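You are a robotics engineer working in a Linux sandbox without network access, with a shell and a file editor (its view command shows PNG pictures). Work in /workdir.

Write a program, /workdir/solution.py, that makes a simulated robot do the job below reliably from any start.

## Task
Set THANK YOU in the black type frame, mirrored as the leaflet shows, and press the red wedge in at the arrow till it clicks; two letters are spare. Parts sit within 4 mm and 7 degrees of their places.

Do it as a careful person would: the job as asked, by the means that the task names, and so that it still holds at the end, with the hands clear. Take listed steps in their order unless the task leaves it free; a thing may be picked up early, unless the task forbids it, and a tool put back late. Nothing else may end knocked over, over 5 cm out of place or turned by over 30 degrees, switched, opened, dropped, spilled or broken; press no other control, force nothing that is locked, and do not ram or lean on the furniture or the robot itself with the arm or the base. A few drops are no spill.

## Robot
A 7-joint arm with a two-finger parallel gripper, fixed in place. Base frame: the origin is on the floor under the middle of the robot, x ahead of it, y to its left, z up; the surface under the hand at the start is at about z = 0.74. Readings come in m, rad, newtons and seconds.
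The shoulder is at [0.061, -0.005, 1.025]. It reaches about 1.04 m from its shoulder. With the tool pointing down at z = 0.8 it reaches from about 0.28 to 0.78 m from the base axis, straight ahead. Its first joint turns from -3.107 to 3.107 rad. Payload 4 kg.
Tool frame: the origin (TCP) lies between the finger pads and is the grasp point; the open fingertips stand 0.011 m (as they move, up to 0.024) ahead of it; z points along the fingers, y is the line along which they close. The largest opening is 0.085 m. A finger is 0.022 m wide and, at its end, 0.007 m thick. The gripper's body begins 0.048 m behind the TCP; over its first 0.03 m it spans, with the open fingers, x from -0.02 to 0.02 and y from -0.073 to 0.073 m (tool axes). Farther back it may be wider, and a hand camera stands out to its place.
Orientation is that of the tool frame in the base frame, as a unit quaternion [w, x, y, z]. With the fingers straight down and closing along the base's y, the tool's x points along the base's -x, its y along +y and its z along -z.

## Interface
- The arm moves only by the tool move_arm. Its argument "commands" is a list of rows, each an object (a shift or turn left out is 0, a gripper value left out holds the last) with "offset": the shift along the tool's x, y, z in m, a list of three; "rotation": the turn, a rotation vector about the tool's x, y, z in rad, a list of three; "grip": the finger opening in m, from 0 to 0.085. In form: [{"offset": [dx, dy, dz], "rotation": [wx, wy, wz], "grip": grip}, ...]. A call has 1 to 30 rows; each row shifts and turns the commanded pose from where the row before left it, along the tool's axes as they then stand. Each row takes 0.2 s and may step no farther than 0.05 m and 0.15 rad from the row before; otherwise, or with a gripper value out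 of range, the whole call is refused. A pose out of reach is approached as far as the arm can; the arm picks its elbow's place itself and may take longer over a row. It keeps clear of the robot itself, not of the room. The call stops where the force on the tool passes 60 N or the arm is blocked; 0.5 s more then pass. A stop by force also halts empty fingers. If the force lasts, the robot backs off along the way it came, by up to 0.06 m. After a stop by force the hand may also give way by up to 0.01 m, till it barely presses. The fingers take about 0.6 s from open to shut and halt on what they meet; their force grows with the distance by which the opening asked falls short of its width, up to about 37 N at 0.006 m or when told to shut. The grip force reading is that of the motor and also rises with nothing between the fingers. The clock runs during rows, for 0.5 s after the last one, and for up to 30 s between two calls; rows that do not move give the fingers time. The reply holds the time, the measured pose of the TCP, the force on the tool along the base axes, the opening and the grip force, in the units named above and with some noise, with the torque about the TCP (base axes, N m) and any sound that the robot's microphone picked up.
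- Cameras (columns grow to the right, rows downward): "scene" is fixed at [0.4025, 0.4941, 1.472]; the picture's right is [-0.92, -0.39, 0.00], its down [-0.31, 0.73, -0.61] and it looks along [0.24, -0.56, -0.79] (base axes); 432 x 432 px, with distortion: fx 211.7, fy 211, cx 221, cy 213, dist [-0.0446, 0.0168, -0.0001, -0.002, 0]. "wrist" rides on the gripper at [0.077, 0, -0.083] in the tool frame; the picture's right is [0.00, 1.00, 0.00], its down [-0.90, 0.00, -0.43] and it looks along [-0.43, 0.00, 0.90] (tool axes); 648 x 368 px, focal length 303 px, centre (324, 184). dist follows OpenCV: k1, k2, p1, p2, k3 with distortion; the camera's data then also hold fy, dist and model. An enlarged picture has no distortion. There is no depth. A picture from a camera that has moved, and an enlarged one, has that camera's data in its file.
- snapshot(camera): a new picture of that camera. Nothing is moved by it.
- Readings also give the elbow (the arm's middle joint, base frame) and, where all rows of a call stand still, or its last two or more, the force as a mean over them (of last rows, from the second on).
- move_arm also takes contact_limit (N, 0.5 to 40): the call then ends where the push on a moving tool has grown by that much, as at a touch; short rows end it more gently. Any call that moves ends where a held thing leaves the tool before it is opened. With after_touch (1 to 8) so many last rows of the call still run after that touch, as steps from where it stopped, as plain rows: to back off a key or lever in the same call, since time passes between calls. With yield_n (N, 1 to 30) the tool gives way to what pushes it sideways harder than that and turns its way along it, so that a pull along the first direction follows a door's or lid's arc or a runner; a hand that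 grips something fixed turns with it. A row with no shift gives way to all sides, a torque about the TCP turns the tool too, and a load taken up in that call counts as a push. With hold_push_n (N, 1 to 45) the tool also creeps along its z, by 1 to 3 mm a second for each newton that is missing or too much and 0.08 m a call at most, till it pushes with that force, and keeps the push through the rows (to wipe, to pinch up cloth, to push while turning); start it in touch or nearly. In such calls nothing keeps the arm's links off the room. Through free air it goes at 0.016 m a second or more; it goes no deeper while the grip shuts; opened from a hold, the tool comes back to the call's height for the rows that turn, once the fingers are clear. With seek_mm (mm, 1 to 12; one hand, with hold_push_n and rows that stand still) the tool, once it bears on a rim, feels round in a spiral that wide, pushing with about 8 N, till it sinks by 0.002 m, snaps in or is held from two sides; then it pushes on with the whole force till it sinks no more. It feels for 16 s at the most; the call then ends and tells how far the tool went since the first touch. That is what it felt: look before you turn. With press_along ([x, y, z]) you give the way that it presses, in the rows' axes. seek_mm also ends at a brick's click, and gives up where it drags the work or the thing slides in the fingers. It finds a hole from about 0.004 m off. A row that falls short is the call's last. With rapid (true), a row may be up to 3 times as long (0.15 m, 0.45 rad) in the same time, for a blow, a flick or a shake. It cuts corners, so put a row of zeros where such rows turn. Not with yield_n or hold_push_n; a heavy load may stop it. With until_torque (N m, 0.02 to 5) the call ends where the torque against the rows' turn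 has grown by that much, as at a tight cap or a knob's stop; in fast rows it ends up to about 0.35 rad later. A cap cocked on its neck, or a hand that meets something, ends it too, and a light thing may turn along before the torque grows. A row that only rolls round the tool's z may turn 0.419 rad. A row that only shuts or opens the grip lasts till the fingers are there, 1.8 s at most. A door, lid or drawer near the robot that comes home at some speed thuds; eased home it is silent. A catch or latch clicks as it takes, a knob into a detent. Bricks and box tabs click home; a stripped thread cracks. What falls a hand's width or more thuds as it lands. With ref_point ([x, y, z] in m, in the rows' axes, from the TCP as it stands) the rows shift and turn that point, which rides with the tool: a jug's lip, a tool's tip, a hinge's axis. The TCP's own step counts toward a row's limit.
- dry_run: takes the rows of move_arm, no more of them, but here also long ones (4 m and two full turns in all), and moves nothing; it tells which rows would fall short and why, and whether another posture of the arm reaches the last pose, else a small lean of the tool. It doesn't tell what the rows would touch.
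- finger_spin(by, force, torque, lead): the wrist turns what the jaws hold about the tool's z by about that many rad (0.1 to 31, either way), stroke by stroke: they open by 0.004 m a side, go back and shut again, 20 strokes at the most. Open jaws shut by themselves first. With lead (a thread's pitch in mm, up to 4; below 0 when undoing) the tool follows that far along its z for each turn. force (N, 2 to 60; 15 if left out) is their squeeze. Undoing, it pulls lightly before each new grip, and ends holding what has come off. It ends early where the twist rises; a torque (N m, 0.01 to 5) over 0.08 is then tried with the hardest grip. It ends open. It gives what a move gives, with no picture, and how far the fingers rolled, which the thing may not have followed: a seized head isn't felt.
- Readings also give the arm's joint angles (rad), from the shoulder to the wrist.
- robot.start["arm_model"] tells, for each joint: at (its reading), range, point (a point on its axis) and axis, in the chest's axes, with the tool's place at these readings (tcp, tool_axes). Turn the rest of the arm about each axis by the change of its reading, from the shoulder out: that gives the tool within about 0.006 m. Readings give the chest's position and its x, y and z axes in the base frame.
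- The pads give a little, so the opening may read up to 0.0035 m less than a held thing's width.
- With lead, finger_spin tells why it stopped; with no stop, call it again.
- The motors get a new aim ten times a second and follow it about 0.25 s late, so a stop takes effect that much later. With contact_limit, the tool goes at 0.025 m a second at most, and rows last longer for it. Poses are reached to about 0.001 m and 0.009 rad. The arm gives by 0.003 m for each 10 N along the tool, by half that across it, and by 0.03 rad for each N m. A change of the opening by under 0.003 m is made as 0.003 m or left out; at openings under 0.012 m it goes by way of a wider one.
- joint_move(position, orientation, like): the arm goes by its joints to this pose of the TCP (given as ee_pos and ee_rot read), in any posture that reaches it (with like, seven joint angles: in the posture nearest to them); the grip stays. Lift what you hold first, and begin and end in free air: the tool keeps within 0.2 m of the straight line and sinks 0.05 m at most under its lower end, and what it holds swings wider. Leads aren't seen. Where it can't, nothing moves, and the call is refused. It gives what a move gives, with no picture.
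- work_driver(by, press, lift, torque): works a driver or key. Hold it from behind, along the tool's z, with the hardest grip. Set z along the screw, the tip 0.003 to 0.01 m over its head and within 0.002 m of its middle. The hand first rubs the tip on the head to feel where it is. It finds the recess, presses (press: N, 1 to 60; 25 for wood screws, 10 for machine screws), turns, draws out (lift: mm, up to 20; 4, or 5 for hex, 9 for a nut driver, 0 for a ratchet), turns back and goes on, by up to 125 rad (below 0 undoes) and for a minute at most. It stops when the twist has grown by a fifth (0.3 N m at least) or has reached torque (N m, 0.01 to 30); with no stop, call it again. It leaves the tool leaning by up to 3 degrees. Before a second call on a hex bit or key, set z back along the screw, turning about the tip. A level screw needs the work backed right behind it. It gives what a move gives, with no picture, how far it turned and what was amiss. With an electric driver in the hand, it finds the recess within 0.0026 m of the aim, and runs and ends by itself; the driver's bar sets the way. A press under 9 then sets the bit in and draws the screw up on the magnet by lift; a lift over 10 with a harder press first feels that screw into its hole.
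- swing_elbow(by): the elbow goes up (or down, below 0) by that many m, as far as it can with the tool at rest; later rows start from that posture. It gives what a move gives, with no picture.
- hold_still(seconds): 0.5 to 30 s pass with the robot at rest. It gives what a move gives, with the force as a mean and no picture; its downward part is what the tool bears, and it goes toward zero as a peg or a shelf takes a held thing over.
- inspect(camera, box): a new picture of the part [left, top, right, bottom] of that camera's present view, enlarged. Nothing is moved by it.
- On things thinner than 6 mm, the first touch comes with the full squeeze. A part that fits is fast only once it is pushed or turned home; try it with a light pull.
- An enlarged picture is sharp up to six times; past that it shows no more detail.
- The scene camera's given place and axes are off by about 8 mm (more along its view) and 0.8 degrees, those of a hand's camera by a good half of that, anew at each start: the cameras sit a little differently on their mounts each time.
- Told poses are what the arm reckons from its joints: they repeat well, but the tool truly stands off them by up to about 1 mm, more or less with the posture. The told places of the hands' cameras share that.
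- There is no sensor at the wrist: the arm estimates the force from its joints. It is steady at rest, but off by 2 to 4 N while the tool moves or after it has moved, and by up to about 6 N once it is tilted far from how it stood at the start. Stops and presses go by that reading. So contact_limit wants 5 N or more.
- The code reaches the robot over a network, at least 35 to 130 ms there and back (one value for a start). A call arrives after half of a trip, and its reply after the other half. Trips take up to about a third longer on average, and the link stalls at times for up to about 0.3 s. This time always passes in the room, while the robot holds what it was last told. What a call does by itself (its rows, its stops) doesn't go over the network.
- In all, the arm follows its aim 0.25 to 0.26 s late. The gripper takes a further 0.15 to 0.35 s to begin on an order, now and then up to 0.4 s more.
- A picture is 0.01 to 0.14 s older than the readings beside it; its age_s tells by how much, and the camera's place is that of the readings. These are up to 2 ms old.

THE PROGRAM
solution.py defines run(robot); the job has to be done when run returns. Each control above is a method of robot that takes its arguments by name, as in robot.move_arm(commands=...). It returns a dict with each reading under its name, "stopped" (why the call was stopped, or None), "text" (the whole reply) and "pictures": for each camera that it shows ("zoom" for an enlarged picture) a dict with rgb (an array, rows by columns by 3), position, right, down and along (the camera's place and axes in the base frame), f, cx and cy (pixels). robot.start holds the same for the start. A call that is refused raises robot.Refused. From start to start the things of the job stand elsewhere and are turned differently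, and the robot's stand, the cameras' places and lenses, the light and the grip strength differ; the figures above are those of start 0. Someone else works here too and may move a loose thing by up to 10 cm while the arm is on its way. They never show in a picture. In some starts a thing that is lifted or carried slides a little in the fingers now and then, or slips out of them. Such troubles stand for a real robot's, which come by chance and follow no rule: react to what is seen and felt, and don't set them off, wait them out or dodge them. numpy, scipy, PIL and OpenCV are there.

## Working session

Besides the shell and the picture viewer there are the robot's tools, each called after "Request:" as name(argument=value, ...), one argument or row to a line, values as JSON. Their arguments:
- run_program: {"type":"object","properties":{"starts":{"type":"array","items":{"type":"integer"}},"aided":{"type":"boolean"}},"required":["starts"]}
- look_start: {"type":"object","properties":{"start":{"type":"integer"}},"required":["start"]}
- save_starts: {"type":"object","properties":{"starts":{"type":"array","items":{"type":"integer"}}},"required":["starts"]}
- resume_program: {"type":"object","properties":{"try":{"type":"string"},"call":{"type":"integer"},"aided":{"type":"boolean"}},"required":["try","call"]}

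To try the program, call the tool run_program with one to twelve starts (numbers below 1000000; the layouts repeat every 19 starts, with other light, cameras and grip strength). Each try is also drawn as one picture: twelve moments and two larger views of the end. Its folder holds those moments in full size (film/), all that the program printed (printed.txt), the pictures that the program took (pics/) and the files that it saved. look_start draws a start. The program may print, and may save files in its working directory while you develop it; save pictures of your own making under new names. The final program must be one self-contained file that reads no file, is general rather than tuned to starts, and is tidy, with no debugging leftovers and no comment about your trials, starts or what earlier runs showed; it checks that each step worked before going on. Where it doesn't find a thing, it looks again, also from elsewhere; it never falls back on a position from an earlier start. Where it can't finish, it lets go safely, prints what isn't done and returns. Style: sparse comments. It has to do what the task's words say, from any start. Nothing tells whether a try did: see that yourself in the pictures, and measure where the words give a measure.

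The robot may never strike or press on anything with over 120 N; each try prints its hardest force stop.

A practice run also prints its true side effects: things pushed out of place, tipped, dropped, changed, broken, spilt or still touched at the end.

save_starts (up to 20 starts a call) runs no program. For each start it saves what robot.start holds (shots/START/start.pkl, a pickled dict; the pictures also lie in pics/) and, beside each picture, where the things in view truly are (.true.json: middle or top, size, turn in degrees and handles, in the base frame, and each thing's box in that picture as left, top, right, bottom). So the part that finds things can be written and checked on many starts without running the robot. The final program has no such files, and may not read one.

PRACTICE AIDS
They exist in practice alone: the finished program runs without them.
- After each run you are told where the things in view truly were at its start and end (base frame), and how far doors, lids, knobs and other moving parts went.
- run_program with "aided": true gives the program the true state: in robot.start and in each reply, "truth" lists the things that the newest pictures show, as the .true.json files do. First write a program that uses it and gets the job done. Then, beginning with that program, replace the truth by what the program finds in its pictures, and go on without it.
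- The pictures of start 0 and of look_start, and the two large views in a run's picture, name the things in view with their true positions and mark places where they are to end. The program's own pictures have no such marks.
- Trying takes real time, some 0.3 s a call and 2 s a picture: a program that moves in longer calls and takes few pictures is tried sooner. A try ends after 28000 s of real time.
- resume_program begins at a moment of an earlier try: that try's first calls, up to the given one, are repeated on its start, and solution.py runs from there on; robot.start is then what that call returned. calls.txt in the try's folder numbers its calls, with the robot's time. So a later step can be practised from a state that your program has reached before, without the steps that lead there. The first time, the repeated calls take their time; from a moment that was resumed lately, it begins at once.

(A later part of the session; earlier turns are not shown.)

```bash
cd /workdir; cat src/g_job.py
```

```text
# ---------------------------------------------------------------- the job

RELEASE = 4.5 * MM      # how far the fingers open in the frame
Slot = namedtuple("Slot", "kind x y")


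def slots():
    """The parts' places in the frame, in the leaflet's order."""
    y, out = INNER[1], []
    for row in ROWS:
        out += [Slot(kind, (i - 2) * 2 * BLOCK[0], y - BLOCK[1]) for i, kind in enumerate(row)]
        y -= 2 * BLOCK[1]
        out.append(Slot("bar", 0, y - BAR[1]))
        y -= 2 * BAR[1]
    return out + [Slot("wedge", 0, (y - INNER[1]) / 2)]


SLOTS = slots()


class Setter(Handler):
    def in_frame(self, part):
        return inv(self.frame) @ part.T

    def misfit(self, part, slot):
        """How far a part is from its place: the shift in the frame's axes, and the angle."""
        T = self.in_frame(part)
        turns = [np.eye(3)] + [turn(np.pi * EZ)] * (slot.kind in SAME_UPSIDE_DOWN)
        turns += [R @ turn(np.pi * EX) for R in turns if slot.kind == "bar"]
        return (T[:3, 3] - (slot.x, slot.y, half_size(slot.kind)[2]),
                min(np.linalg.norm(rotvec(T[:3, :3] @ R)) for R in turns))

    def tool_for(self, x, y, z, pitch=0.0):
        """The tool pose that holds the load at x, y in the frame, z over its floor."""
        kind, held = self.load
        turns = [np.eye(3)] + [turn(np.pi * EZ)] * (kind in SAME_UPSIDE_DOWN)
        if kind == "bar" and held[2, 2] > 0:
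            turns = [R @ turn(np.pi * EX) for R in turns]
        poses = [self.frame @ pose(turn(pitch * EY) @ R, (x, y, z + half_size(kind)[2])) @ inv(held) for R in turns]
        return min(poses, key=lambda T: abs(hand_angles(T)[0] - hand_angles(self.arm.aim)[0]))

    def hover(self, x, y):
        """Brings the load over the frame, and measures both again."""
        for _ in range(3):
            self.travel(self.tool_for(x, y, 0.035))
            self.check_load()
            if self.track_frame([self.view()]) < 3 * MM:
                break
        tool = self.tool_for(x, y, 0)
        tips = min(corners(b)[:, 2].min() for b in finger_solid(tool, self.arm.gap)[:2]) - self.frame[2, 3]
        if tool[2, 2] > -np.cos(0.25) or tips > 2 * half_size(self.load[0])[2] - 2.5 * MM:
            raise Trouble(f"{self.load[0]} has slid too far in the fingers")

    def lowest(self, x, y):
        """How low the load can go at this place with room for the fingers to open."""
        obstacles = frame_solid(self.frame) + [b for p in self.set_parts() if p.slot.y > y + 5 * MM for b in p.solid]
        for z in np.arange(0, 9, 0.5) * MM:
            if clearance(finger_solid(self.tool_for(x, y, z), self.arm.gap), obstacles) > 0.8 * MM:
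                return z
        raise Trouble(f"no room for the fingers beside {self.load[0]}")

    def lower(self, *goals):
        self.arm.go(*goals, step=0.003, contact_limit=8, pause=1)
        if self.arm.at[2, 3] - goals[-1][2, 3] > 2.5 * MM:
            raise Trouble(f"{self.load[0]} does not go down")

    def insert_block(self, slot):
        """Lowers a block beside its place, then slides it against its neighbour and the row's back."""
        row = [part for part in self.set_parts() if part.slot.y == slot.y]
        x, y = (2 * len(row) + 1) * BLOCK[0] - INNER[0], slot.y
        ends = [carry(inv(self.frame), corners(part.solid[0]))[:, 0].max() + BLOCK[0] for part in row]
        entry = max([x] + ends) + 4 * MM
        self.hover(entry, y - 3 * MM)
        z = self.lowest(x, y)
        over_wall = entry + BLOCK[0] > INNER[0] - 4 * MM
        slide = WALL + 2.5 * MM if over_wall else z + 1.5 * MM
        self.arm.settle(self.tool_for(entry, y - 3 * MM, 0.027))
        self.lower(self.tool_for(entry, y - 3 * MM, slide))
        self.arm.go(self.tool_for(x - 1.3 * MM, y - 3 * MM, slide), step=0.003)
        if over_wall:
            self.lower(self.tool_for(x - 0.5 * MM, y - 3 * MM, z + 1.5 * MM))
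        self.lower(self.tool_for(x - 0.5 * MM, y + 0.7 * MM, z + 1.5 * MM), self.tool_for(x, y, z))
        self.let_go(RELEASE)

    def insert_bar(self, slot):
        """Dips one end in and slides it against the side, so that the other end clears."""
        y, pitch = max(slot.y - 0.02, BAR[1] + 3.5 * MM - INNER[1]), -0.07
        self.hover(4 * MM, y)
        z = self.lowest(0, y)
        self.arm.settle(self.tool_for(4 * MM, y, 0.03, pitch))
        self.lower(self.tool_for(4 * MM, y, WALL - MM, pitch))
        self.arm.go(self.tool_for(-3 * MM, y, WALL - MM, pitch), step=0.002)
        self.lower(self.tool_for(-3 * MM, y, max(z, 5 * MM), pitch / 2), self.tool_for(-MM, y, z))
        self.let_go(RELEASE)

    def insert_wedge(self, slot):
        self.arm.clicked = False
        self.hover(slot.x, slot.y)
        self.arm.settle(self.tool_for(slot.x, slot.y, 0.02))
        self.arm.move(self.tool_for(slot.x, slot.y, self.lowest(slot.x, slot.y)), step=0.003, contact_limit=8)
        self.let_go(RELEASE)

    def fingertips(self, x, y, z):
        """The tool pose with the shut fingertips at this point of the frame, their flats facing along y."""
        poses = [self.frame @ pose(hand(yaw), (x, y, z + tip_length(0))) for yaw in (0, np.pi)]
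        return min(poses, key=lambda T: abs(hand_angles(T)[0] - hand_angles(self.arm.aim)[0]))

    def push_bar(self, part, slot):
        """Closes the bar up against the row behind it."""
        arm, finger, z = self.arm, 7 * MM, WALL + 1.3 * MM
        start = carry(inv(self.frame), corners(part.solid[0]))[:, 1].min() - finger - 3 * MM
        end = slot.y - BAR[1] - finger
        self.travel(self.fingertips(0, start, 0.04), grip=0)
        arm.settle(self.fingertips(0, start, 0.028))
        arm.go(self.fingertips(0, start, z), step=0.004, contact_limit=8)
        arm.go(self.fingertips(0, end + 2.5 * MM, z), step=0.002, pause=1)
        arm.go(self.fingertips(0, end - 2 * MM, z), self.fingertips(0, end - 2 * MM, 0.04), step=0.01)

    def press_wedge(self, part):
        """Presses on the wedge, harder if need be, until it clicks."""
        arm, (x, y, _) = self.arm, self.in_frame(part)[:3, 3]
        self.travel(self.fingertips(x, y, 0.045), grip=0)
        arm.settle(self.fingertips(x, y, 0.033))
        for depth in (0.013, 0.02):
            arm.move(self.fingertips(x, y, 2 * WEDGE[2] - depth), step=0.002, pause=2)
            if arm.clicked or arm.reply["stopped"]:
                break
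        arm.go(self.fingertips(x, y, 0.045), step=0.01)

    def remeasure(self, views, part):
        """A part in the frame, sought where it was and at its place, flat on the floor or not."""
        others, R = self.things(part), levelled(part.T, top_side(part.T))
        flat = pose(R, (*part.centre[:2], self.frame[2, 3] + rise(part.kind, R)))
        starts = [shifted(flat, self.frame[:3, 1] * d * MM) for d in (0, -2, 2)]
        if part.slot:
            starts.append(pose(R, carry(self.frame, (part.slot.x, part.slot.y, rise(part.kind, R)))))
        flat = best(judge(views, part.kind, T, others, reaches=(3, 2, 1.2, 1), give=FLAT) for T in starts)
        give = UNROLLED if part.kind == "bar" else FREE
        free = best(judge(views, part.kind, T, others, reaches=(3, 2, 1.2, 1), give=give, axes=T[:3, :3])
                    for T in (part.T, flat.T))
        now = free if free.score > flat.score + 0.1 and (flat.score < 0.4 or not part.slot) else flat
        part.T, part.score = now.T, now.score

    def measure(self, views):
        for part in self.parts[::-1]:
            if self.over_frame(part.centre):
                self.remeasure(views, part)
        self.parts = [part for part in self.parts if part.score > 0.3 or not self.over_frame(part.centre)]
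        for part in self.parts:
            part.slot = None
        for slot in SLOTS:
            slack = {"bar": (3, 24, 2), "wedge": (4, 3, 9)}.get(slot.kind, (11, 6, 2))
            fitting = [part for part in self.parts if self.seated(part, slot, np.array(slack) * MM, 0.2)]
            if not fitting:
                break
            fitting[0].slot = slot

    def set_parts(self):
        return [part for part in self.parts if part.slot]

    def seated(self, part, slot, slack=(3 * MM, 2.5 * MM, 1.5 * MM), skew=0.09):
        shift, angle = self.misfit(part, slot)
        return part.kind == slot.kind and part.score > 0.3 and (abs(shift) < slack).all() and angle < skew

    def review(self):
        """Works out how many places, from the first on, hold their parts well enough to go on."""
        target, views = carry(self.frame, (0, 0, 0.015)), []
        for side in (-1, 1):
            self.face(target, 0.19, self.frame[:3, :3] @ (side * 0.4, 0.35, -1))
            views.append(self.view(target, 1.2))
        self.track_frame(views)
        self.measure(views)
        known = list(self.parts)
        self.observe(views[0])
        if known != self.parts:
            self.measure(views)

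    def fill(self, slot):
        """One go at a place; it may end with a part only turned over or brought nearer."""
        part, views = self.find(slot.kind)
        grasps = self.grasps(part, "set") if part.kind == slot.kind else []
        if not grasps:
            return self.prepare(part, views)
        self.take(part, views, grasps[0])
        {"bar": self.insert_bar, "wedge": self.insert_wedge}.get(slot.kind, self.insert_block)(slot)
        self.review()

    def clear_out(self, stray):
        part, views = self.examine(stray.centre, stray)
        if part is not None:
            self.prepare(part, views)

    def step(self):
        """Does the next thing that the forme needs."""
        placed = sorted(self.set_parts(), key=lambda part: SLOTS.index(part.slot))
        last = placed[-1] if placed else None
        strays = [part for part in self.parts if not part.slot and self.over_frame(part.centre)]
        if last and last.kind == "wedge":
            self.press_wedge(last)
            self.review()
        elif len(strays) > 1 or strays and strays[0].kind not in (SLOTS[len(placed)].kind, "block"):
            self.clear_out(max(strays, key=lambda part: part.centre[2] + 0.1 * self.in_frame(part)[0, 3]))
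        elif last and last.kind == "bar" and not self.seated(last, last.slot, (3 * MM, 1.3 * MM, 2 * MM), 0.025):
            self.push_bar(last, last.slot)
            self.review()
        else:
            self.fill(SLOTS[len(placed)])

    def done(self):
        placed = self.set_parts()
        return len(placed) == len(SLOTS) and self.arm.clicked and all(self.seated(p, p.slot) for p in placed)

    def get_bearings(self):
        for attempt in range(3):
            try:
                self.calibrate()
                return self.survey(0)
            except Trouble as trouble:
                if attempt == 2:
                    raise GivingUp(str(trouble))
                self.recover()

    def set_all(self):
        self.get_bearings()
        goes, upset = [0] * (len(SLOTS) + 1), None
        while not self.done():
            count = len(self.set_parts())
            goes[count] += 1
            if goes[count] > (4 if count == len(SLOTS) else 16):
                raise GivingUp("no more headway")
            try:
                if upset is not None:
                    self.recover()
                    self.review()
                    self.dismissed = []
                    self.look_round(upset)
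                    upset = None
                else:
                    self.step()
            except Trouble as trouble:
                print(f"Trying again: {trouble}")
                upset = np.r_[self.arm.at[:2, 3], self.level] if upset is None else upset

    def report(self):
        placed = {part.slot for part in self.set_parts() if self.seated(part, part.slot)}
        missing = [slot.kind for slot in SLOTS if slot not in placed]
        if missing:
            print("Not set:", ", ".join(missing))
        if not self.arm.clicked:
            print("The wedge has not clicked in.")


def run(robot):
    setter = Setter(robot)
    try:
        setter.set_all()
        print("THANK YOU is set and the wedge has clicked in.")
    except (GivingUp, robot.Refused) as reason:
        print(f"Stopping: {reason}")
        with contextlib.suppress(Trouble, robot.Refused):
            setter.recover()
        setter.report()
```

```bash
cd /workdir; cat src/f_handling.py
```

```text
# ---------------------------------------------------------------- taking, turning over and putting down

PAD = 11 * MM       # half the width of a finger
DEPTH = {"bar": 6.5 * MM, "wedge": 8 * MM}
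Grasp = namedtuple("Grasp", "cost T width opening up top")


def turns_needed(kind, top):
    """Quarter turns that a part with this side up still needs; a bar is too long to roll directly."""
    if kind == "bar":
        return int(abs(top) @ (1, 2, 0))
    return int(1 - top[2])


class Handler(Bench):
    def grasps(self, part, purpose):
        """Free and reachable grasps, the best first: to 'set' in the frame, 'turn' over or 'move'."""
        R, half, found = part.T[:3, :3], half_size(part.kind), []
        obstacles = self.things(part) + self.furniture()
        tilts = {"set": [0], "turn": [-0.65, -0.785, 0.785, 0.92], "move": np.arange(-6, 7) * 0.15}[purpose]
        for axis, sign, tilt in itertools.product(range(3), (1, -1), tilts):
            if half[axis] > 0.035 or abs(R[2, axis]) > 0.72:
                continue
            top = top_side(R * (np.arange(3) != axis))
            y, up = sign * R[:, axis], R @ top
            x = np.cross(up, y)
            axes, height = np.c_[x, y, -up] @ turn(tilt * EY), half @ abs(top)
            tip, new_top = top * max(2.5 * MM + PAD * abs(np.sin(tilt)) - height, -3 * MM), top
            if purpose == "set":
                if axis != 1 or turns_needed(part.kind, top):
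                    continue
                tip = top * (height - DEPTH.get(part.kind, 6.5 * MM))
            elif purpose == "turn":
                new_top = (-np.sign(tilt) * x @ R).round()
                if turns_needed(part.kind, new_top) >= turns_needed(part.kind, top):
                    continue
                tip = tip + new_top * max(2.5 * MM + PAD * np.cos(tilt) - half @ abs(new_top), -3 * MM)
            width = 2 * half[axis]
            for raised, spare in itertools.product(np.arange(0, 16, 1.5) * MM, (11 * MM, 5 * MM)):
                T = pose(axes, carry(part.T, tip) + raised * up - tip_length(width) * axes[:, 2])
                hover = self.above(T, hand_solid(T, width) + part.solid, up)
                strain = max(self.arm.strain(T), self.arm.strain(hover))
                if strain > 1 or tip @ top + raised - PAD * abs(np.sin(tilt)) > height - 3 * MM:
                    break
                swept = [b for t in (0, 0.25, 0.6, 1) for b in hand_solid(T + t * (hover - T), width + spare)]
                room = min(clearance(swept, obstacles), clearance(hand_solid(T, width)[:4], obstacles))
                if room > 1.2 * MM and clearance(swept, self.leaflet) > 5 * MM:
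                    cost = (strain ** 2 + 0.5 * abs(tilt) * (purpose == "move") + raised / 0.01 + 0.3 * (spare < 0.01)
                            + 0.04 * abs(hand_angles(T) - hand_angles(self.arm.aim)).sum() - 60 * min(room, 0.005))
                    found.append(Grasp(cost, T, width, width + spare, up, new_top))
                    break
        return sorted(found, key=lambda grasp: grasp.cost)

    def next_grasps(self, part):
        return self.grasps(part, "turn" if turns_needed(part.kind, top_side(part.T)) else "set")

    def free_place(self, kind, held, top, gap, near, but=None):
        """Where on the mat to put a held part down, with that side up and ready for its next step."""
        obstacles = self.things(but) + [Box(pose(p=s[1]), np.full(3, 0.02)) for s in self.suspects if s[0] == 1]
        base = levelled(np.eye(3), top) if top[2] > -1 else turn(np.pi * EX)
        options = []
        for x, y, yaw in itertools.product(np.arange(-11, 12) * 0.03, np.arange(-5, 4) * 0.025,
                                           np.arange(12) * np.pi / 6):
            T = self.mat @ pose(turn(yaw * EZ) @ base, (x, y, rise(kind, base)))
            reach = abs(np.linalg.norm(T[:2, 3]) - 0.56)
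            options.append((3 * reach + np.linalg.norm(T[:3, 3] - near) + 0.15 * abs((T @ inv(held))[:2, 2] @ unit(T[:2, 3])), T))
        options.sort(key=lambda option: option[0])
        for room, ease in ((0.025, 0.5), (0.012, 0.9)):
            for _, T in options:
                boxes, tool = solid(kind, T), T @ inv(held)
                if ((abs(carry(inv(self.mat), corners(boxes[0]))[:, :2]) < MAT[:2] - 0.012).all()
                        and self.arm.strain(tool) < ease and clearance(boxes, obstacles) > room
                        and clearance(hand_solid(tool, gap), obstacles) > room / 3
                        and clearance(hand_solid(tool, gap)[2:], self.furniture()) > 3 * MM):
                    after, kept = Part(kind, T), self.parts
                    self.parts = [part for part in kept if part is not but]
                    ready = any(self.arm.strain(g.T) < ease and g.opening - g.width > 0.01
                                for g in self.next_grasps(after))
                    self.parts = kept
                    if ready:
                        return T
        return None

    def holding(self, width):
        return abs(self.arm.gap - width) < 3.2 * MM and self.arm.reply["grasp_force"] > 6

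    def take(self, part, views, grasp):
        arm = self.arm
        hover = self.above(grasp.T, hand_solid(grasp.T, grasp.width), grasp.up)
        self.travel(hover, grip=grasp.opening)
        view, blockers = self.view(part.centre, 1.4 if part.kind == "bar" else 2.5), self.things(part)
        both = views + [view]
        now = self.rested(both, judge(both, part.kind, part.T, blockers, reaches=(3, 2, 1.2, 1)), blockers)
        alone = judge([view], part.kind, now.T, blockers, reaches=(1,))
        if alone.score < 0.3 or apart(now.T, part.T)[0] > 0.006:
            raise Trouble(f"{part.kind} is no longer where it was")
        T = now.T @ inv(part.T) @ grasp.T
        part.T = now.T
        arm.settle(shifted(T, grasp.up * 0.016))
        arm.go(T, step=0.005, contact_limit=8)
        if apart(arm.at, T)[0] > 2 * MM:
            raise Trouble(f"the fingers do not get down round {part.kind}")
        arm.grip(max(0, grasp.width - 0.01))
        if not self.holding(grasp.width):
            raise Trouble(f"the fingers missed {part.kind}")
        held = inv(arm.at) @ part.T
        rolled = part.kind == "bar" and (arm.gap - BAR[1:].sum()) * (grasp.width - BAR[1:].sum()) < 0
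        held = held @ pose(turn(rolled * np.pi / 2 * EX))
        k = abs(held[1, :3]).argmax()
        square = Rotation.align_vectors([EY * np.sign(held[1, k])], [held[:3, k]])[0].as_matrix()
        self.load = part.kind, pose(square @ held[:3, :3], held[:3, 3] * (1, 0, 1))
        self.parts.remove(part)
        arm.go(self.above(arm.aim, self.moving_solid(arm.aim), grasp.up), step=0.015)
        if rolled:
            raise Trouble("the bar lay on another side than it seemed to")

    def check_load(self):
        """Measures how the part sits in the fingers."""
        kind, held = self.load
        if not self.holding(2 * half_size(kind) @ abs(held[1, :3])):
            raise Trouble(f"{kind} has slipped out")
        view = self.view(carry(self.arm.at, held[:3, 3]), 1 if kind == "bar" else 3.2)
        options = dict(give=PINCHED, axes=view.tool[:3, :3])
        T, found = fit([view], kind, view.tool @ held, reaches=(2, 1.2, 1), **options)
        if found < 0.7:
            starts = [view.tool @ nudged(held, np.array([x * MM, 0, z * MM, 0, pitch, 0]))
                      for x, z, pitch in itertools.product((-4, 0, 4), (0, 4), (-0.3, 0, 0.3))]
            slid = max((fit([view], kind, start, **options) for start in starts), key=lambda f: f[1])
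            if slid[1] > found + 0.08:
                T, found = slid
        if found < 0.35:
            raise Trouble(f"{kind} is not to be seen in the fingers")
        seen, sight = inv(view.tool) @ T, unit(held[:3, 3] - self.lens[:3, 3])
        off, angle = apart(seen, held)
        if np.linalg.norm(np.cross(sight, (seen - held)[:3, 3])) > 1.2 * MM or off > 3 * MM or angle > 0.035:
            self.load = kind, seen

    def let_go(self, spare):
        """Opens, rises clear and gives the part, noted where it was left."""
        arm, (kind, held) = self.arm, self.load
        part = Part(kind, arm.at @ held)
        arm.grip(arm.gap + spare)
        self.load = None
        self.parts.append(part)
        clear = max(0, corners(part.solid[0])[:, 2].max() - self.level - 0.028)
        arm.go(shifted(self.above(arm.aim, self.moving_solid(arm.aim)), clear * EZ), step=0.015, pause=1)
        return part

    def put_down(self, place):
        arm = self.arm
        T = place @ inv(self.load[1])
        self.travel(self.above(T, self.moving_solid(T)))
        self.check_load()
        T = place @ inv(self.load[1])
        arm.settle(shifted(T, 0.03 * EZ))
        arm.move(shifted(T, -0.3 * MM * EZ), step=0.005, contact_limit=7)
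        if arm.at[2, 3] > T[2, 3] + 4 * MM or not self.holding(arm.gap):
            raise Trouble(f"{self.load[0]} does not get down to the mat")
        return self.let_go(0.01)

    def prepare(self, part, views):
        """One step towards a part that stands upright and can be taken from straight above."""
        for purpose in ("turn", "move"):
            for grasp in self.grasps(part, purpose)[:4]:
                place = self.free_place(part.kind, inv(grasp.T) @ part.T, grasp.top, grasp.width + 0.01,
                                        part.centre, part)
                if place is not None:
                    self.take(part, views, grasp)
                    return self.put_down(place)
        raise Trouble(f"{part.kind} cannot be taken where it lies")

    def recover(self):
        """After a mishap: leaves the hand empty and clear of everything."""
        arm = self.arm
        arm.move(pause=2)
        if self.load:
            kind, held = self.load
            if arm.gap > 0.008 and arm.reply["grasp_force"] > 6:
                arm.go(self.above(arm.aim, self.moving_solid(arm.aim)), step=0.01)
                place = self.free_place(kind, held, top_side(arm.at @ held), arm.gap + 0.01, arm.at[:3, 3])
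                T = arm.aim if place is None else place @ inv(held)
                self.travel(self.above(T, self.moving_solid(T)))
                arm.move(shifted(T, -0.003 * EZ), step=0.005, contact_limit=7)
                self.let_go(0.01)
            self.load = None
        elif arm.reply["grasp_force"] > 6:
            arm.grip(arm.gap + 0.006)
        arm.move(self.above(arm.aim, self.moving_solid(arm.aim)), step=0.01)
```

```bash
cd /workdir; cat src/a_geometry.py src/b_arm.py
```

```text
"""Sets THANK YOU in the type frame as the leaflet shows it and locks it with the wedge.

Poses are 4x4 matrices in the base frame. Seen from the arrow's side, the frame's x points to
the right and its y away from the arrow; a part in its place has the same axes.
"""
import contextlib
import itertools
import re
from collections import namedtuple

import cv2
import numpy as np
from scipy.ndimage import gaussian_filter1d
from scipy.spatial.transform import Rotation

MM = 0.001
EX, EY, EZ = np.eye(3)

TABLE_Z = 0.74
MAT = np.array([400, 160, 5]) * MM          # half sizes
INNER = np.array([61, 52]) * MM
OUTER = np.array([76.8, 67.9]) * MM
ARROW = [(0, -53), (9, -66.3), (-9, -66.3)]
WALL, PLATE, RELIEF = 11 * MM, 5 * MM, 3 * MM
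BLOCK = np.array([12, 15, 10]) * MM
BAR = np.array([60, 7, 8]) * MM
WEDGE = np.array([28, 7, 11]) * MM
LEAFLET, LEAN = 0.21, 0.5                    # half its width, and how far it leans back

ROWS = (("K", "N", "A", "H", "T"), ("heart", "U", "O", "Y", "heart"))
SAME_UPSIDE_DOWN = ("H", "N", "O", "bar", "wedge")


def arc(radius, y, start, stop):
    return [(radius * np.cos(a), y + radius * np.sin(a)) for a in np.radians(np.linspace(start, stop, 9))]


def mirrored(half):
    return half + [(-x, y) for x, y in half[::-1] if x]


# Outlines of the raised faces in mm: clockwise round the ink, anticlockwise round a hole.
GLYPHS = {
    "T": [mirrored([(8, 11), (8, 7), (2, 7), (2, -11)])],
    "H": [mirrored([(4, 2), (4, 11), (8, 11), (8, -11), (4, -11), (4, -2)])],
    "A": [mirrored([(2.4, 11), (9.1, -11), (5, -11), (3.6, -6.6)]), [(0, 5), (-2.3, -2.4), (2.3, -2.4)]],
    "N": [[(-8, 11), (-4, 11), (-4, -3.2), (3.9, 11), (8, 11), (8, -11), (4, -11), (4, 3.2), (-3.9, -11),
           (-8, -11)]],
    "K": [[(-8.5, 11), (-3.7, 11), (4, 1.6), (4, 11), (8, 11), (8, -11), (4, -11), (4, -4.6), (1.7, -2.2),
           (-4.4, -11), (-8.9, -11), (-1.4, 1.2)]],
    "Y": [mirrored([(0, 3), (4.6, 11), (9, 11), (2, -2), (2, -11)])],
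    "O": [arc(8, 3, 180, 0) + arc(8, -3, 0, -180), arc(4, 3, 0, 180) + arc(4, -3, 180, 360)],
    "U": [[(8, 11)] + arc(8, -3, 0, -180) + [(-8, 11), (-4, 11)] + arc(4, -3, 180, 360) + [(4, 11)]],
    "heart": [mirrored([(0, 5), (1.5, 7.2), (3.5, 8.4), (5.5, 8.5), (7.5, 7.6), (9.1, 5.6), (9.5, 3.6),
                        (8.7, 1), (7.3, -0.8), (2, -5.6), (0, -8.2)])],
    "E": [[(-7, 11), (7.4, 11), (7.4, -11), (-7, -11), (-7, -7), (3.4, -7), (3.4, -2), (-5, -2), (-5, 2),
           (3.4, 2), (3.4, 7), (-7, 7)]],
    "V": [mirrored([(0, -5.2), (5, 11), (9, 11), (2.4, -11)])],
}


class Trouble(Exception):
    """A step did not work out and may be tried again."""


class GivingUp(Exception):
    """The job cannot be finished."""


# ---------------------------------------------------------------- geometry

def pose(R=np.eye(3), p=(0, 0, 0)):
    T = np.eye(4)
    T[:3, :3], T[:3, 3] = R, p
    return T


def turn(v):
    return Rotation.from_rotvec(v).as_matrix()


def rotvec(R):
    return Rotation.from_matrix(R[:3, :3]).as_rotvec()


def inv(T):
    return pose(T[:3, :3].T, -T[:3, :3].T @ T[:3, 3])


def carry(T, points):
    return np.asarray(points) @ T[:3, :3].T + T[:3, 3]


def shifted(T, by):
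    return pose(T[:3, :3], T[:3, 3] + by)


def unit(v):
    return v / np.maximum(np.linalg.norm(v, axis=-1, keepdims=True), 1e-12)


def wrap(angle):
    return (angle + np.pi) % (2 * np.pi) - np.pi


def heading(v):
    return np.arctan2(v[1], v[0])


def apart(A, B):
    """Distance and angle between two poses."""
    return np.linalg.norm(A[:3, 3] - B[:3, 3]), np.linalg.norm(rotvec(A[:3, :3].T @ B[:3, :3]))


Box = namedtuple("Box", "T half")
CORNERS = np.array(list(itertools.product((-1, 1), repeat=3)))


def box(T, x, y, z):
    lo, hi = np.sort([x, y, z]).T
    return Box(T @ pose(p=(lo + hi) / 2), (hi - lo) / 2)


def corners(b):
    return carry(b.T, CORNERS * b.half)


def clearance(first, second):
    """Least separation between two sets of boxes; below zero where they overlap."""
    if not first or not second:
        return np.inf
    A, a = (np.array(v)[:, None] for v in zip(*first))
    B, b = (np.array(v)[None] for v in zip(*second))
    U, V = np.broadcast_arrays(A[..., :3, :3].swapaxes(-1, -2), B[..., :3, :3].swapaxes(-1, -2))
    crossed = np.cross(U[:, :, :, None], V[:, :, None]).reshape(*U.shape[:2], 9, 3)
    axes = unit(np.concatenate([U, V, crossed], 2))

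    def spread(W, half):
        return (abs(axes @ W.swapaxes(-1, -2)) * half[:, :, None]).sum(-1)

    between = abs((axes * (B - A)[:, :, None, :3, 3]).sum(-1))
    gaps = np.where(abs(axes).sum(-1) > 0.5, between - spread(U, a) - spread(V, b), -np.inf)
    return gaps.max(-1).min()


def hidden(eye, points, boxes):
    """Which points lie behind one of the boxes, seen from eye."""
    out = np.zeros(len(points), bool)
    for T, half in boxes:
        start = (eye - T[:3, 3]) @ T[:3, :3]
        ray = (points - eye) @ T[:3, :3] + 1e-12
        t0, t1 = (-half - start) / ray, (half - start) / ray
        enter, leave = np.minimum(t0, t1).max(1), np.maximum(t0, t1).min(1)
        out |= (enter < leave) & (enter < 0.992) & (leave > 0)
    return out


def half_size(kind):
    return {"bar": BAR, "wedge": WEDGE}.get(kind, BLOCK)


def solid(kind, T):
    x, y, z = half_size(kind)
    boxes = [box(T, (-x, x), (-y, y), (-z, z))]
    if kind in GLYPHS:
        boxes.append(box(T, (-9 * MM, 9 * MM), (-11 * MM, 11 * MM), (z, z + RELIEF)))
    return boxes


def frame_solid(T):
    (a, b), (A, B) = INNER, OUTER
    return ([box(T, (-A, A), (-B, B), (-PLATE, 0))]
            + [box(T, (s * a, s * A), (-B, B), (0, WALL)) for s in (-1, 1)]
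            + [box(T, (-A, A), (s * b, s * B), (0, WALL)) for s in (-1, 1)])


def leaflet_solid(foot, half_width):
    return box(foot @ pose(turn((0.05 - LEAN) * EX)), (-half_width, half_width), (-2 * MM, 0.2), (0, 0.32))


def tip_length(gap):
    """How far the fingertips stand ahead of the TCP."""
    return np.sqrt(0.0571 ** 2 - (gap / 2 - 0.005) ** 2) - 0.0326


def finger_solid(T, gap):
    tip, g = tip_length(gap), gap / 2
    steps = ((0.011, 0.0075, 0, 0.0055), (0.011, 0.0135, 0.0055, 0.039), (0.018, 0.034, 0.039, 0.085))
    return [box(T, (-w, w), (s * g, s * (g + thick)), (tip - far, tip - near))
            for w, thick, near, far in steps for s in (-1, 1)]


def hand_solid(T, gap):
    """Fingers, linkage, wrist, camera, its bracket and the box opposite it."""
    return finger_solid(T, gap) + [box(T, *np.array(b) * MM) for b in (
        ((-20, 20), (-73, 73), (-100, -48)), ((-42, 42), (-46, 46), (-310, -80)),
        ((62, 102), (-16, 16), (-118, -74)), ((30, 85), (-46, 46), (-160, -125)),
        ((-60, -30), (-20, 20), (-135, -95)))]


# ---------------------------------------------------------------- arm

DOWN = np.diag([1.0, -1.0, -1.0])


def hand(yaw, tilt=0.0, roll=0.0):
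    """Tool axes with the camera towards yaw; a positive tilt raises the camera's side."""
    return Rotation.from_euler("ZYX", [yaw, -tilt, roll]).as_matrix() @ DOWN


def hand_angles(T):
    """Yaw, tilt and roll, with the yaw counted so that the last joint never has to wrap."""
    yaw, pitch, roll = Rotation.from_matrix(T[:3, :3] @ DOWN).as_euler("ZYX")
    bearing = heading(T[:3, 3])
    return np.array([bearing + wrap(yaw - bearing), -pitch, roll])


class Arm:
    def __init__(self, robot):
        self.robot = robot
        model = robot.start["arm_model"]
        joints = np.array(model["point"] + [model["tcp"]])[[1, 3, 5, 7]]
        self.shoulder = joints[0] + robot.start["chest position"]
        self.lengths = np.linalg.norm(np.diff(joints, axis=0), axis=1)
        self.clicked = False
        self.note(robot.start)
        self.aim = self.at

    def note(self, reply):
        w, x, y, z = reply["ee_rot"]
        self.at = pose(Rotation.from_quat([x, y, z, w]).as_matrix(), reply["ee_pos"])
        self.gap = reply["finger_gap"]
        self.reply = reply
        self.clicked |= re.search(r"heard:.*(snap|click)", reply["text"]) is not None

    def posture(self, T):
        """Stretch, the three wrist angles and the elbow's place, with the elbow up."""
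        upper, fore, tool = self.lengths
        reach = T[:3, 3] - tool * T[:3, 2] - self.shoulder
        d = np.linalg.norm(reach)
        side = unit(np.cross(EZ, reach))
        lift = np.arccos(np.clip((upper ** 2 + d ** 2 - fore ** 2) / (2 * upper * d), -1, 1))
        elbow = turn(-lift * side) @ reach * upper / d
        forearm = unit(reach - elbow)
        hinge = unit(np.cross(forearm, T[:3, 2]))
        twist = np.arctan2(hinge @ np.cross(forearm, side), hinge @ side)
        spin = np.arctan2(hinge @ T[:3, 0], -hinge @ T[:3, 1])
        return d / (upper + fore), twist, np.arccos(forearm @ T[:3, 2]), spin, self.shoulder + elbow

    def strain(self, T):
        """Near 0 for an easy pose, 1 at the edge of what the arm does well."""
        stretch, twist, bend, spin, _ = self.posture(T)
        return max(0, (stretch - 0.9) / 0.088, (0.5 - stretch) / 0.12, (abs(twist) - 1.2) / 0.6,
                   (bend - 1.6) / 0.35, (0.5 - bend) / 0.25, (abs(spin) - 2.2) / 0.7,
                   (abs(hand_angles(T)[0] - heading(T[:3, 3])) - 2.3) / 0.6)

    def path(self, start, goal, step=0.04):
        a, b = hand_angles(start), hand_angles(goal)
        if start is self.aim:
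            spin = self.reply["joint angles"][6]
            if abs(spin) > 2 and (a[0] - heading(start[:3, 3])) * spin < -4:
                a[0] += 2 * np.pi * np.sign(spin)
        shift = goal[:3, 3] - start[:3, 3]
        n = int(max(np.linalg.norm(shift) / step, abs(b - a).sum() / 0.14)) + 1
        return [pose(hand(*(a + (b - a) * t)), start[:3, 3] + shift * t) for t in np.arange(1, n + 1) / n]

    def move(self, *goals, step=0.04, grip=None, pause=0, **options):
        """Goes straight through the goals and tells whether nothing stopped the arm."""
        poses = [self.aim]
        for goal in goals:
            poses += self.path(poses[-1], goal, step)
        poses += poses[-1:] * pause
        rows = [{"offset": S[:3, 3].tolist(), "rotation": rotvec(S).tolist()}
                for S in (inv(A) @ B for A, B in zip(poses, poses[1:]))]
        if grip is not None:
            rows[0]["grip"] = float(np.clip(grip, 0, 0.085))
        for i in range(0, len(rows), 30):
            self.note(self.robot.move_arm(commands=rows[i:i + 30], **options))
            if self.reply["stopped"]:
                self.aim = self.at
                return False
        self.aim = poses[-1]
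        return True

    def go(self, *goals, **options):
        if not self.move(*goals, **options):
            raise Trouble(self.reply["stopped"].split(";")[0])

    def grip(self, gap):
        self.move(grip=gap, pause=5)

    def settle(self, goal, step=0.02):
        """In free air: goes to the goal and takes out what the arm falls short by."""
        self.go(goal, step=step)
        for _ in range(2):
            off, angle = apart(self.at, goal)
            if off < 0.7 * MM and angle < 0.008:
                break
            self.aim = self.at
            self.go(goal)
        if apart(self.at, goal)[0] > 3 * MM:
            raise Trouble("the arm falls short")

    def repose(self, goal):
        """Goes by the joints to a pose that the straight way fell short of."""
        x, y, z, w = Rotation.from_matrix(goal[:3, :3]).as_quat()
        stretch, twist, bend, spin, _ = self.posture(goal)
        like = [heading(goal[:3, 3]), 0.7, 0, 2 * np.arccos(min(stretch, 1)), -twist, bend, spin]
        try:
            self.note(self.robot.joint_move(position=goal[:3, 3].tolist(), orientation=[w, x, y, z], like=like))
        except self.robot.Refused as refusal:
            raise Trouble(str(refusal))
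        finally:
            self.aim = self.at

    def raise_elbow(self):
        low = self.posture(self.at)[4][2] - self.reply["elbow"][2]
        if low > 0.015:
            self.note(self.robot.swing_elbow(by=float(low)))
```

```bash
cd /workdir; cat src/c_edges.py src/d_recognise.py
```

```text
# ---------------------------------------------------------------- pictures and edge fitting

LENS = pose(np.array([[0, -0.903, -0.43], [1, 0, 0], [0, -0.43, 0.903]]) / [1, 1.0002, 1.0002],
            (0.077, 0, -0.083))
OPPONENT = np.array([[1, -1, 0], [0, -0.7, 0.7], [0.17, 0.17, 0.16]]).T


class View:
    def __init__(self, picture, tool, lens, gap, balance):
        self.f, self.centre = picture["f"], np.array([picture["cx"], picture["cy"]])
        self.rgb = picture["rgb"].astype(np.float32)
        if "dist" in picture:
            K = np.array([[self.f, 0, self.centre[0]], [0, self.f, self.centre[1]], [0, 0, 1]])
            self.rgb = cv2.undistort(self.rgb, K, np.array(picture["dist"], float))
        self.size = np.array(self.rgb.shape[1::-1])
        self.tool, self.camera, self.balance = tool, tool @ lens, balance
        self.fingers = hand_solid(tool, gap)[:7]

    @property
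    def eye(self):
        return self.camera[:3, 3]

    def project(self, points):
        local = carry(inv(self.camera), points)
        return local[..., :2] / np.maximum(local[..., 2:], 1e-6) * self.f + self.centre

    def sees(self, points, blockers=()):
        pixels = self.project(points)
        seen = ((pixels > 2) & (pixels < self.size - 3)).all(-1)
        seen[seen] = ~hidden(self.eye, points[seen], self.fingers + list(blockers))
        return seen

    def colours(self, points):
        pixels = self.project(points).astype(np.float32)
        if not pixels.size:
            return np.zeros(points.shape)
        return cv2.remap(self.rgb, pixels.reshape(len(pixels), -1, 2), None, cv2.INTER_LINEAR,
                         borderMode=cv2.BORDER_REPLICATE).reshape(points.shape)

    def tones(self, points):
        """Redness (0 for bare wood), blueness and brightness at these points."""
        r, g, b = np.moveaxis(np.log(self.colours(points) * self.balance + 4), -1, 0)
        return r - g + 0.55 * (b - g), b - g, (r + g + b) / 3

    def covers(self, grid, blockers=()):
        coarse = grid[::3, ::3]
        seen = self.sees(coarse.reshape(-1, 3), blockers).reshape(coarse.shape[:2])
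        return seen.repeat(3, 0).repeat(3, 1)[:grid.shape[0], :grid.shape[1]]

    def lift(self, point, z):
        """The point at height z on the line of sight through point."""
        return self.eye + (point - self.eye) * (z - self.eye[2]) / (point[2] - self.eye[2])


def plane(T, half, scale=MM):
    """A grid of points on the plane z = 0 of T, columns along its x and rows along its y."""
    x, y = np.meshgrid(*(np.arange(-round(h / scale), round(h / scale) + 1) * scale for h in half))
    return carry(T, np.stack([x, y, 0 * x], -1))


# Points on a model's edges; each shows where both of its normals face the camera.
Edges = namedtuple("Edges", "point tangent first second weight")


def edges(lines, spacing=2 * MM):
    rows = []
    for a, b, first, second, weight in lines:
        n = max(1, round(np.linalg.norm(b - a) / spacing))
        rows += [(a + (b - a) * t, unit(b - a), first, second, weight) for t in (np.arange(n) + 0.5) / n]
    return Edges(*map(np.array, zip(*rows)))


def sides(outline):
    """Sides of a clockwise outline in mm, with their outward normals."""
    points = np.c_[outline, np.zeros(len(outline))] * MM
    return [(a, b, unit(np.cross(EZ, b - a))) for a, b in zip(points, np.roll(points, -1, 0))]


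def prism_lines(kind):
    x, y, z = half_size(kind) / MM
    profile = [(y, z), (y, -3), (5, -z)] if kind == "wedge" else [(y, z), (y, -z)]
    faces = [[np.roll(v, 1) for v in side] for side in sides(mirrored(profile))]
    end = x * MM * EX
    creases = [(a + s * end, b + s * end, n, s * EX) for a, b, n in faces for s in (-1, 1)]
    creases += [(a - end, a + end, n, before[2]) for (a, _, n), before in zip(faces, np.roll(faces, 1, 0))]
    lines = [(a, b, s * n, -s * m, 1.0) for a, b, n, m in creases for s in (-1, 1)]
    return lines + [(a, b, n, m, 0.5) for a, b, n, m in creases if n @ m < 0.5]


def relief_lines(outline, base, height):
    """A raised outline ends at its foot where its side shows, else at its top."""
    return [(a + z * EZ, b + z * EZ, EZ, s * n, 1.0)
            for a, b, n in sides(outline) for s, z in ((1, base), (-1, base + height))]


def frame_lines(whole):
    x, y = INNER / MM
    lines = relief_lines([(x, y), (-x, y), (-x, -y), (x, -y)], 0, WALL)
    if whole:
        x, y = OUTER / MM
        lines += [(a + unit(b - a) * 0.015 + WALL * EZ, b - unit(b - a) * 0.015 + WALL * EZ, EZ, -n - EZ / 4, 1.0)
                  for a, b, n in sides([(x, y), (x, -y), (-x, -y), (-x, y)])]
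        lines += relief_lines(ARROW, WALL, 0)
    return lines


MODELS = {kind: edges(prism_lines(kind)) for kind in ("block", "bar", "wedge")}
MODELS.update({kind: edges(prism_lines(kind) + [line for outline in outlines
                                                for line in relief_lines(outline, BLOCK[2], RELIEF)])
               for kind, outlines in GLYPHS.items()})
MODELS.update(floor=edges(frame_lines(False), 4 * MM), frame=edges(frame_lines(True), 4 * MM))

Match = namedtuple("Match", "point normal miss strength weight")


def match_edges(view, kind, T, reach, blockers=()):
    """For each visible model point, the best colour step within reach across its edge."""
    model, R = MODELS[kind], T[:3, :3]
    points = carry(T, model.point)
    back = unit(view.eye - points) @ R
    facing = np.minimum((model.first * back).sum(1), (model.second * back).sum(1))
    use = (facing > np.where(model.weight < 1, 0.15, 0)) & view.sees(points, blockers)
    points, tangent = points[use], model.tangent[use] @ R.T
    normal = unit(np.cross(tangent, points - view.eye))
    across = np.linspace(-1, 1, 41) * reach
    probes = (points[:, None, None] + across[:, None, None] * normal[:, None, None]
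              + np.array([[-0.6], [0], [0.6]]) * MM * tangent[:, None, None])
    profile = view.colours(probes).mean(2)
    profile = profile @ OPPONENT / (profile.mean((1, 2))[:, None, None] + 25)
    pixel = np.linalg.norm(T[:3, 3] - view.eye) / view.f
    blur = max(1.5, 0.8 * pixel / (reach / 20))
    slope = np.linalg.norm(gaussian_filter1d(profile, blur, 1, order=1, mode="nearest"), axis=2) * blur * 2.5
    peak = (slope[:, 1:-1] >= slope[:, :-2]) & (slope[:, 1:-1] > slope[:, 2:])
    i = (peak * slope[:, 1:-1] * np.exp(-(across[1:-1] / reach) ** 2)).argmax(1) + 1
    a, b, c = (slope[np.arange(len(i)), i + k] for k in (-1, 0, 1))
    miss = across[i] + reach / 20 * np.clip(0.5 * (a - c) / (a - 2 * b + c - 1e-9), -0.5, 0.5)
    return Match(points, normal, miss, np.clip(b * peak.any(1) / 0.1, 0, 1), model.weight[use])


def robust_step(J, miss, weight, scale, stiffness, pull):
    """Least squares step with outliers played down, held back by a prior."""
    step = np.zeros(J.shape[1])
    for _ in range(4):
        w = weight / (1 + ((miss - J @ step) / scale) ** 2) / scale ** 2
        step = np.linalg.solve(J.T * w @ J + stiffness, J.T * w @ miss + stiffness @ pull)
    return step


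def jacobian(match, pivot):
    return np.c_[match.normal, np.cross(match.point - pivot, match.normal)]


def nudged(T, step):
    return pose(turn(step[3:]) @ T[:3, :3], T[:3, 3] + step[:3])


FREE = (0.01, 0.01, 0.01, 0.2, 0.2, 0.3)
FLAT = (0.01, 0.01, 1e-5, 1e-4, 1e-4, 0.3)
UNROLLED = (0.01, 0.01, 0.01, 1e-4, 0.2, 0.3)
PINCHED = (0.01, 3e-4, 0.01, 5e-4, 0.3, 5e-4)


def fit(views, kind, T, blockers=(), reaches=(4, 3, 2, 1.2, 1), give=FREE, axes=np.eye(3)):
    """Refines a pose on the edges; also gives the share of the visible edges that were found."""
    start, axes = T, np.kron(np.eye(2), axes)
    stiffness = axes / np.square(give) @ axes.T
    for reach in np.array(reaches) * MM:
        found = Match(*map(np.concatenate, zip(*(match_edges(v, kind, T, reach, blockers) for v in views))))
        if len(found.miss) < 12:
            return start, 0.0
        J, weight = jacobian(found, T[:3, 3]), found.weight * found.strength ** 2
        pull = np.r_[start[:3, 3] - T[:3, 3], rotvec(start[:3, :3] @ T[:3, :3].T)]
        step = robust_step(J, found.miss, weight, reach / 4, stiffness, pull)
        T = nudged(T, step)
    close = np.exp(-((found.miss - J @ step) / (0.4 * MM)) ** 2)
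    return T, np.average(close * found.strength, weights=found.weight)


def calibrate(views, frame):
    """The camera's true place on the hand and the frame's pose, from views of its floor at a known height."""
    lens = LENS
    stiffness = np.diag(np.array([0.05, 0.05, 1e-6, 1e-5, 1e-5, 0.5] + [0.02] * 6) ** -2.0)
    for reach in np.array([14, 10, 7, 5, 3, 2, 1.5, 1.5]) * MM:
        rows = []
        for view in views:
            view.camera = view.tool @ lens
            found = match_edges(view, "floor", frame, reach)
            into_tool = np.kron(np.eye(2), view.tool[:3, :3])
            rows.append((np.c_[jacobian(found, frame[:3, 3]), -jacobian(found, view.eye) @ into_tool],
                         found.miss, found.strength))
        J, miss, weight = map(np.concatenate, zip(*rows))
        step = robust_step(J, miss, weight, reach / 4, stiffness, np.zeros(12))
        frame, lens = nudged(frame, step[:6]), nudged(lens, step[6:])
    return lens, frame, np.median(abs(miss - J @ step))


# ---------------------------------------------------------------- recognition

REDNESS = {"block": (-0.35, 0.15), "bar": (0.04, 0.5), "wedge": (0.45, 9)}
GOOD = 0.42
SQUARE_TURNS = Rotation.create_group("O").as_matrix().round()


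def white_balance(rgb):
    """Gains that give the mat its usual green."""
    pixels = rgb.reshape(-1, 3) + 4.0
    green = pixels[(pixels[:, 1] > 1.35 * pixels[:, 0]) & (pixels[:, 1] > 40)]
    if len(green) < 2000:
        return np.ones(3)
    return np.exp([-0.58, 0, -0.16]) / np.median(green / green[:, 1:2], axis=0)


def stencil(outlines, angle, half, scale):
    """Outlines in mm, turned and drawn on the grid that plane() gives."""
    w, h = (2 * round(v / scale) + 1 for v in half)
    image = np.zeros((4 * h, 4 * w), np.uint8)
    spin = turn(angle * EZ)[:2, :2]
    shapes = [(np.array(o) @ spin.T * MM / scale * 4 + [2 * w - 0.5, 2 * h - 0.5]) for o in outlines]
    cv2.fillPoly(image, [s.round().astype(np.int32) for s in shapes], 255)
    return cv2.resize(image, (w, h), interpolation=cv2.INTER_AREA).astype(np.float32) / 255


def rectangle(half):
    return [(x * half[0] / MM, y * half[1] / MM) for x, y in ((1, 1), (1, -1), (-1, -1), (-1, 1))]


TURNED_GLYPHS = [(kind, a, stencil(outlines, a, (0.016, 0.016), MM)) for kind, outlines in GLYPHS.items()
                 for a in np.radians(np.arange(0, 180 if kind in SAME_UPSIDE_DOWN else 360, 10))]
FACES = {kind: stencil(outlines, 0, (0.011, 0.014), MM / 2) for kind, outlines in GLYPHS.items()}


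def ink(view, points):
    return np.clip((view.tones(points)[0] - 0.08) / 0.25, 0, 1).astype(np.float32)


def skin(kind, T, view, blockers):
    """The visible points of a grid over the part's faces."""
    half, points = half_size(kind), []
    for axis, sign in itertools.product(range(3), (-1, 1)):
        if sign * unit(view.eye - T[:3, 3]) @ T[:3, axis] > 0.25:
            spans = [[sign] if k == axis else np.linspace(-0.75, 0.75, 5) for k in range(3)]
            points += itertools.product(*spans)
    points = carry(T, np.array(points) * half)
    return points[view.sees(points, blockers)]


def likeness(views, kind, T, blockers):
    """How well the colours bear out a part in this pose, from 0 to 1."""
    marks = []
    for view in views:
        if kind in GLYPHS:
            grid = plane(T @ pose(p=(0, 0, BLOCK[2] + RELIEF * 0.6)), (0.011, 0.014), MM / 2)
            seen = view.covers(grid, blockers)
            if seen.mean() > 0.6 and unit(view.eye - T[:3, 3]) @ T[:3, 2] > 0.3:
                a, b = ink(view, grid)[seen], FACES[kind][seen]
                marks.append(max(0, np.mean((a - a.mean()) * (b - b.mean())) / (a.std() * b.std() + 0.01)))
        else:
            red = view.tones(skin(kind, T, view, blockers))[0]
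            if len(red) > 10:
                marks.append(np.mean((red > REDNESS[kind][0]) & (red < REDNESS[kind][1])))
    return np.mean(marks) if marks else 0.0


class Part:
    def __init__(self, kind, T, score=0.0):
        self.kind, self.T, self.score = kind, T, score
        self.slot = None

    @property
    def centre(self):
        return self.T[:3, 3]

    @property
    def solid(self):
        return solid(self.kind, self.T)


def judge(views, kind, T, blockers, **options):
    T, found = fit(views, kind, T, blockers, **options)
    return Part(kind, T, found * likeness(views, kind, T, blockers))


def best(parts):
    return max(parts, key=lambda part: part.score)


def rise(kind, R):
    """Height of a part's centre over what it rests on."""
    return -min(corners(b)[:, 2].min() for b in solid(kind, pose(R)))


def top_side(R):
    """The axis of a part that points up the most, in its own frame."""
    k = abs(R[2, :3]).argmax()
    return np.eye(3)[k] * np.sign(R[2, k])


def levelled(R, top):
    """R, turned the least so that its axis top points straight up."""
    return Rotation.align_vectors([EZ], [R[:3, :3] @ top])[0].as_matrix() @ R[:3, :3]


def read_glyph(view, point, ground, blockers):
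    grid = plane(pose(p=view.lift(point, ground + 2 * BLOCK[2] + RELIEF)), (0.024, 0.024))
    patch, guesses = ink(view, grid), {}
    for kind, angle, template in TURNED_GLYPHS:
        _, mark, _, (x, y) = cv2.minMaxLoc(cv2.matchTemplate(patch, template, cv2.TM_CCOEFF_NORMED))
        if mark > guesses.get(kind, (-1,))[0]:
            guesses[kind] = mark, kind, pose(turn(angle * EZ), grid[y + 16, x + 16] - (BLOCK[2] + RELIEF) * EZ)
    ranked = sorted(guesses.values(), key=lambda g: -g[0])[:3]
    return best(judge([view], kind, T, blockers, reaches=(2.5, 2, 1.5, 1.2, 1)) for _, kind, T in ranked)


def read_shape(views, kind, point, yaws, ground, blockers):
    """Tries a plain solid lying on each of its faces."""
    lying = {"bar": ((0, 0, 0), (1, 0, 0)), "wedge": ((0, 0, 0), (1, 0, 0), (-1, 0, 0), (2, 0, 0), (0, 1, 0)),
             "block": ((2, 0, 0), (1, 0, 0), (0, 1, 0))}[kind]
    tried = []
    for quarter, yaw in itertools.product(lying, yaws):
        R = turn(yaw * EZ) @ turn(np.array(quarter) * np.pi / 2)
        T = pose(R, views[0].lift(point, ground + rise(kind, R)))
        tried.append(judge(views, kind, T, blockers, reaches=(7, 5, 3, 2), give=FLAT))
    tried.sort(key=lambda part: -part.score)
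    return best(judge(views, kind, part.T, blockers, reaches=(6, 4, 3, 2, 1.2, 1)) for part in tried[:4])


def polish(views, part, blockers, rounds):
    """Fits again from disturbed poses, for a part that leans on something."""
    random = np.random.default_rng(len(views))
    for _ in range(rounds):
        if part.score > 0.7:
            break
        T = nudged(part.T, random.normal(size=6) * ([3 * MM] * 3 + [0.25] * 3))
        part = best([part, judge(views, part.kind, T, blockers, reaches=(6, 4, 3, 2, 1.2, 1))])
    return part


def right_way_up(views, part, blockers):
    """Chooses among the turns of a bar, wedge or blank block that look nearly alike."""
    turns = [R for R in SQUARE_TURNS if R[0, 0] == 1]
    if part.kind == "block":
        turns = {tuple(abs(R).ravel()): R for R in SQUARE_TURNS}.values()
    same, *others = (judge(views, part.kind, part.T @ pose(R), blockers, reaches=(3, 2, 1.5, 1, 0.8))
                     for R in (np.eye(3), *turns))
    return best(others) if best(others).score > same.score + 0.02 else same


def blobs(mask, grid, opening, least):
    """Pixels, middle, direction and length of each patch of a mask."""
    kernel = cv2.getStructuringElement(cv2.MORPH_ELLIPSE, (opening, opening))
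    count, labels, stats, _ = cv2.connectedComponentsWithStats(
        cv2.morphologyEx(mask.astype(np.uint8), cv2.MORPH_OPEN, kernel))
    for i in range(1, count):
        if stats[i, cv2.CC_STAT_AREA] >= least:
            pixels = labels == i
            points = grid[pixels]
            axes = np.linalg.eigh(np.cov(points.T))[1]
            lo, hi = np.percentile(points @ axes, [1, 99], axis=0)
            yield pixels, axes @ (lo + hi) / 2, heading(axes[:, 2]), (hi - lo)[2]


def local_mean(values, mask, sigma=25):
    blurred = cv2.GaussianBlur(np.dstack([values * mask, mask]).astype(np.float32), (0, 0), sigma)
    return blurred[..., 0] / (blurred[..., 1] + 1e-6)


def paper_share(views, points):
    """For each point, the share of the views of it in which it looks like white paper."""
    seen, paper = np.array([view.sees(points) for view in views]), []
    for view in views:
        red, blue, bright = view.tones(points)
        paper.append((abs(red) < 0.15) & (blue > -0.13) & (bright > 4))
    return (seen & paper).sum(0) / np.maximum(seen.sum(0), 1)


def spot_frame(view, grid):
    """A first guess at the frame's pose: a grey ring with a red arrow, on a coloured ground."""
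    red, blue, _ = view.tones(grid)
    grey = (np.where((abs(red) < 0.22) & (blue > -0.07), 1, -1) * view.covers(grid)).astype(np.float32)
    guesses = []
    for angle in np.radians(np.arange(0, 180, 4)):
        ring, rim = (stencil([rectangle(a), rectangle(b)], angle, (0.124, 0.124), 2 * MM)
                     for a, b in ((OUTER, INNER), (OUTER + 0.014, OUTER + 0.002)))
        response = cv2.filter2D(grey, -1, (ring / ring.sum() - rim / rim.sum()) / 2, borderType=cv2.BORDER_CONSTANT)
        _, mark, _, (x, y) = cv2.minMaxLoc(response)
        guesses += [(mark, pose(turn(angle * EZ), grid[y, x] - WALL * EZ))]
    mark, T = max(guesses, key=lambda g: g[0])
    arrow = plane(pose(p=(0, -0.061, WALL)), (0.008, 0.006))
    redness, T = max(((np.mean(view.tones(carry(S, arrow))[0] > 0.4), S) for S in (T, T @ pose(turn(np.pi * EZ)))),
                     key=lambda g: g[0])
    return T if mark > 0.55 and redness > 0.1 else None
```

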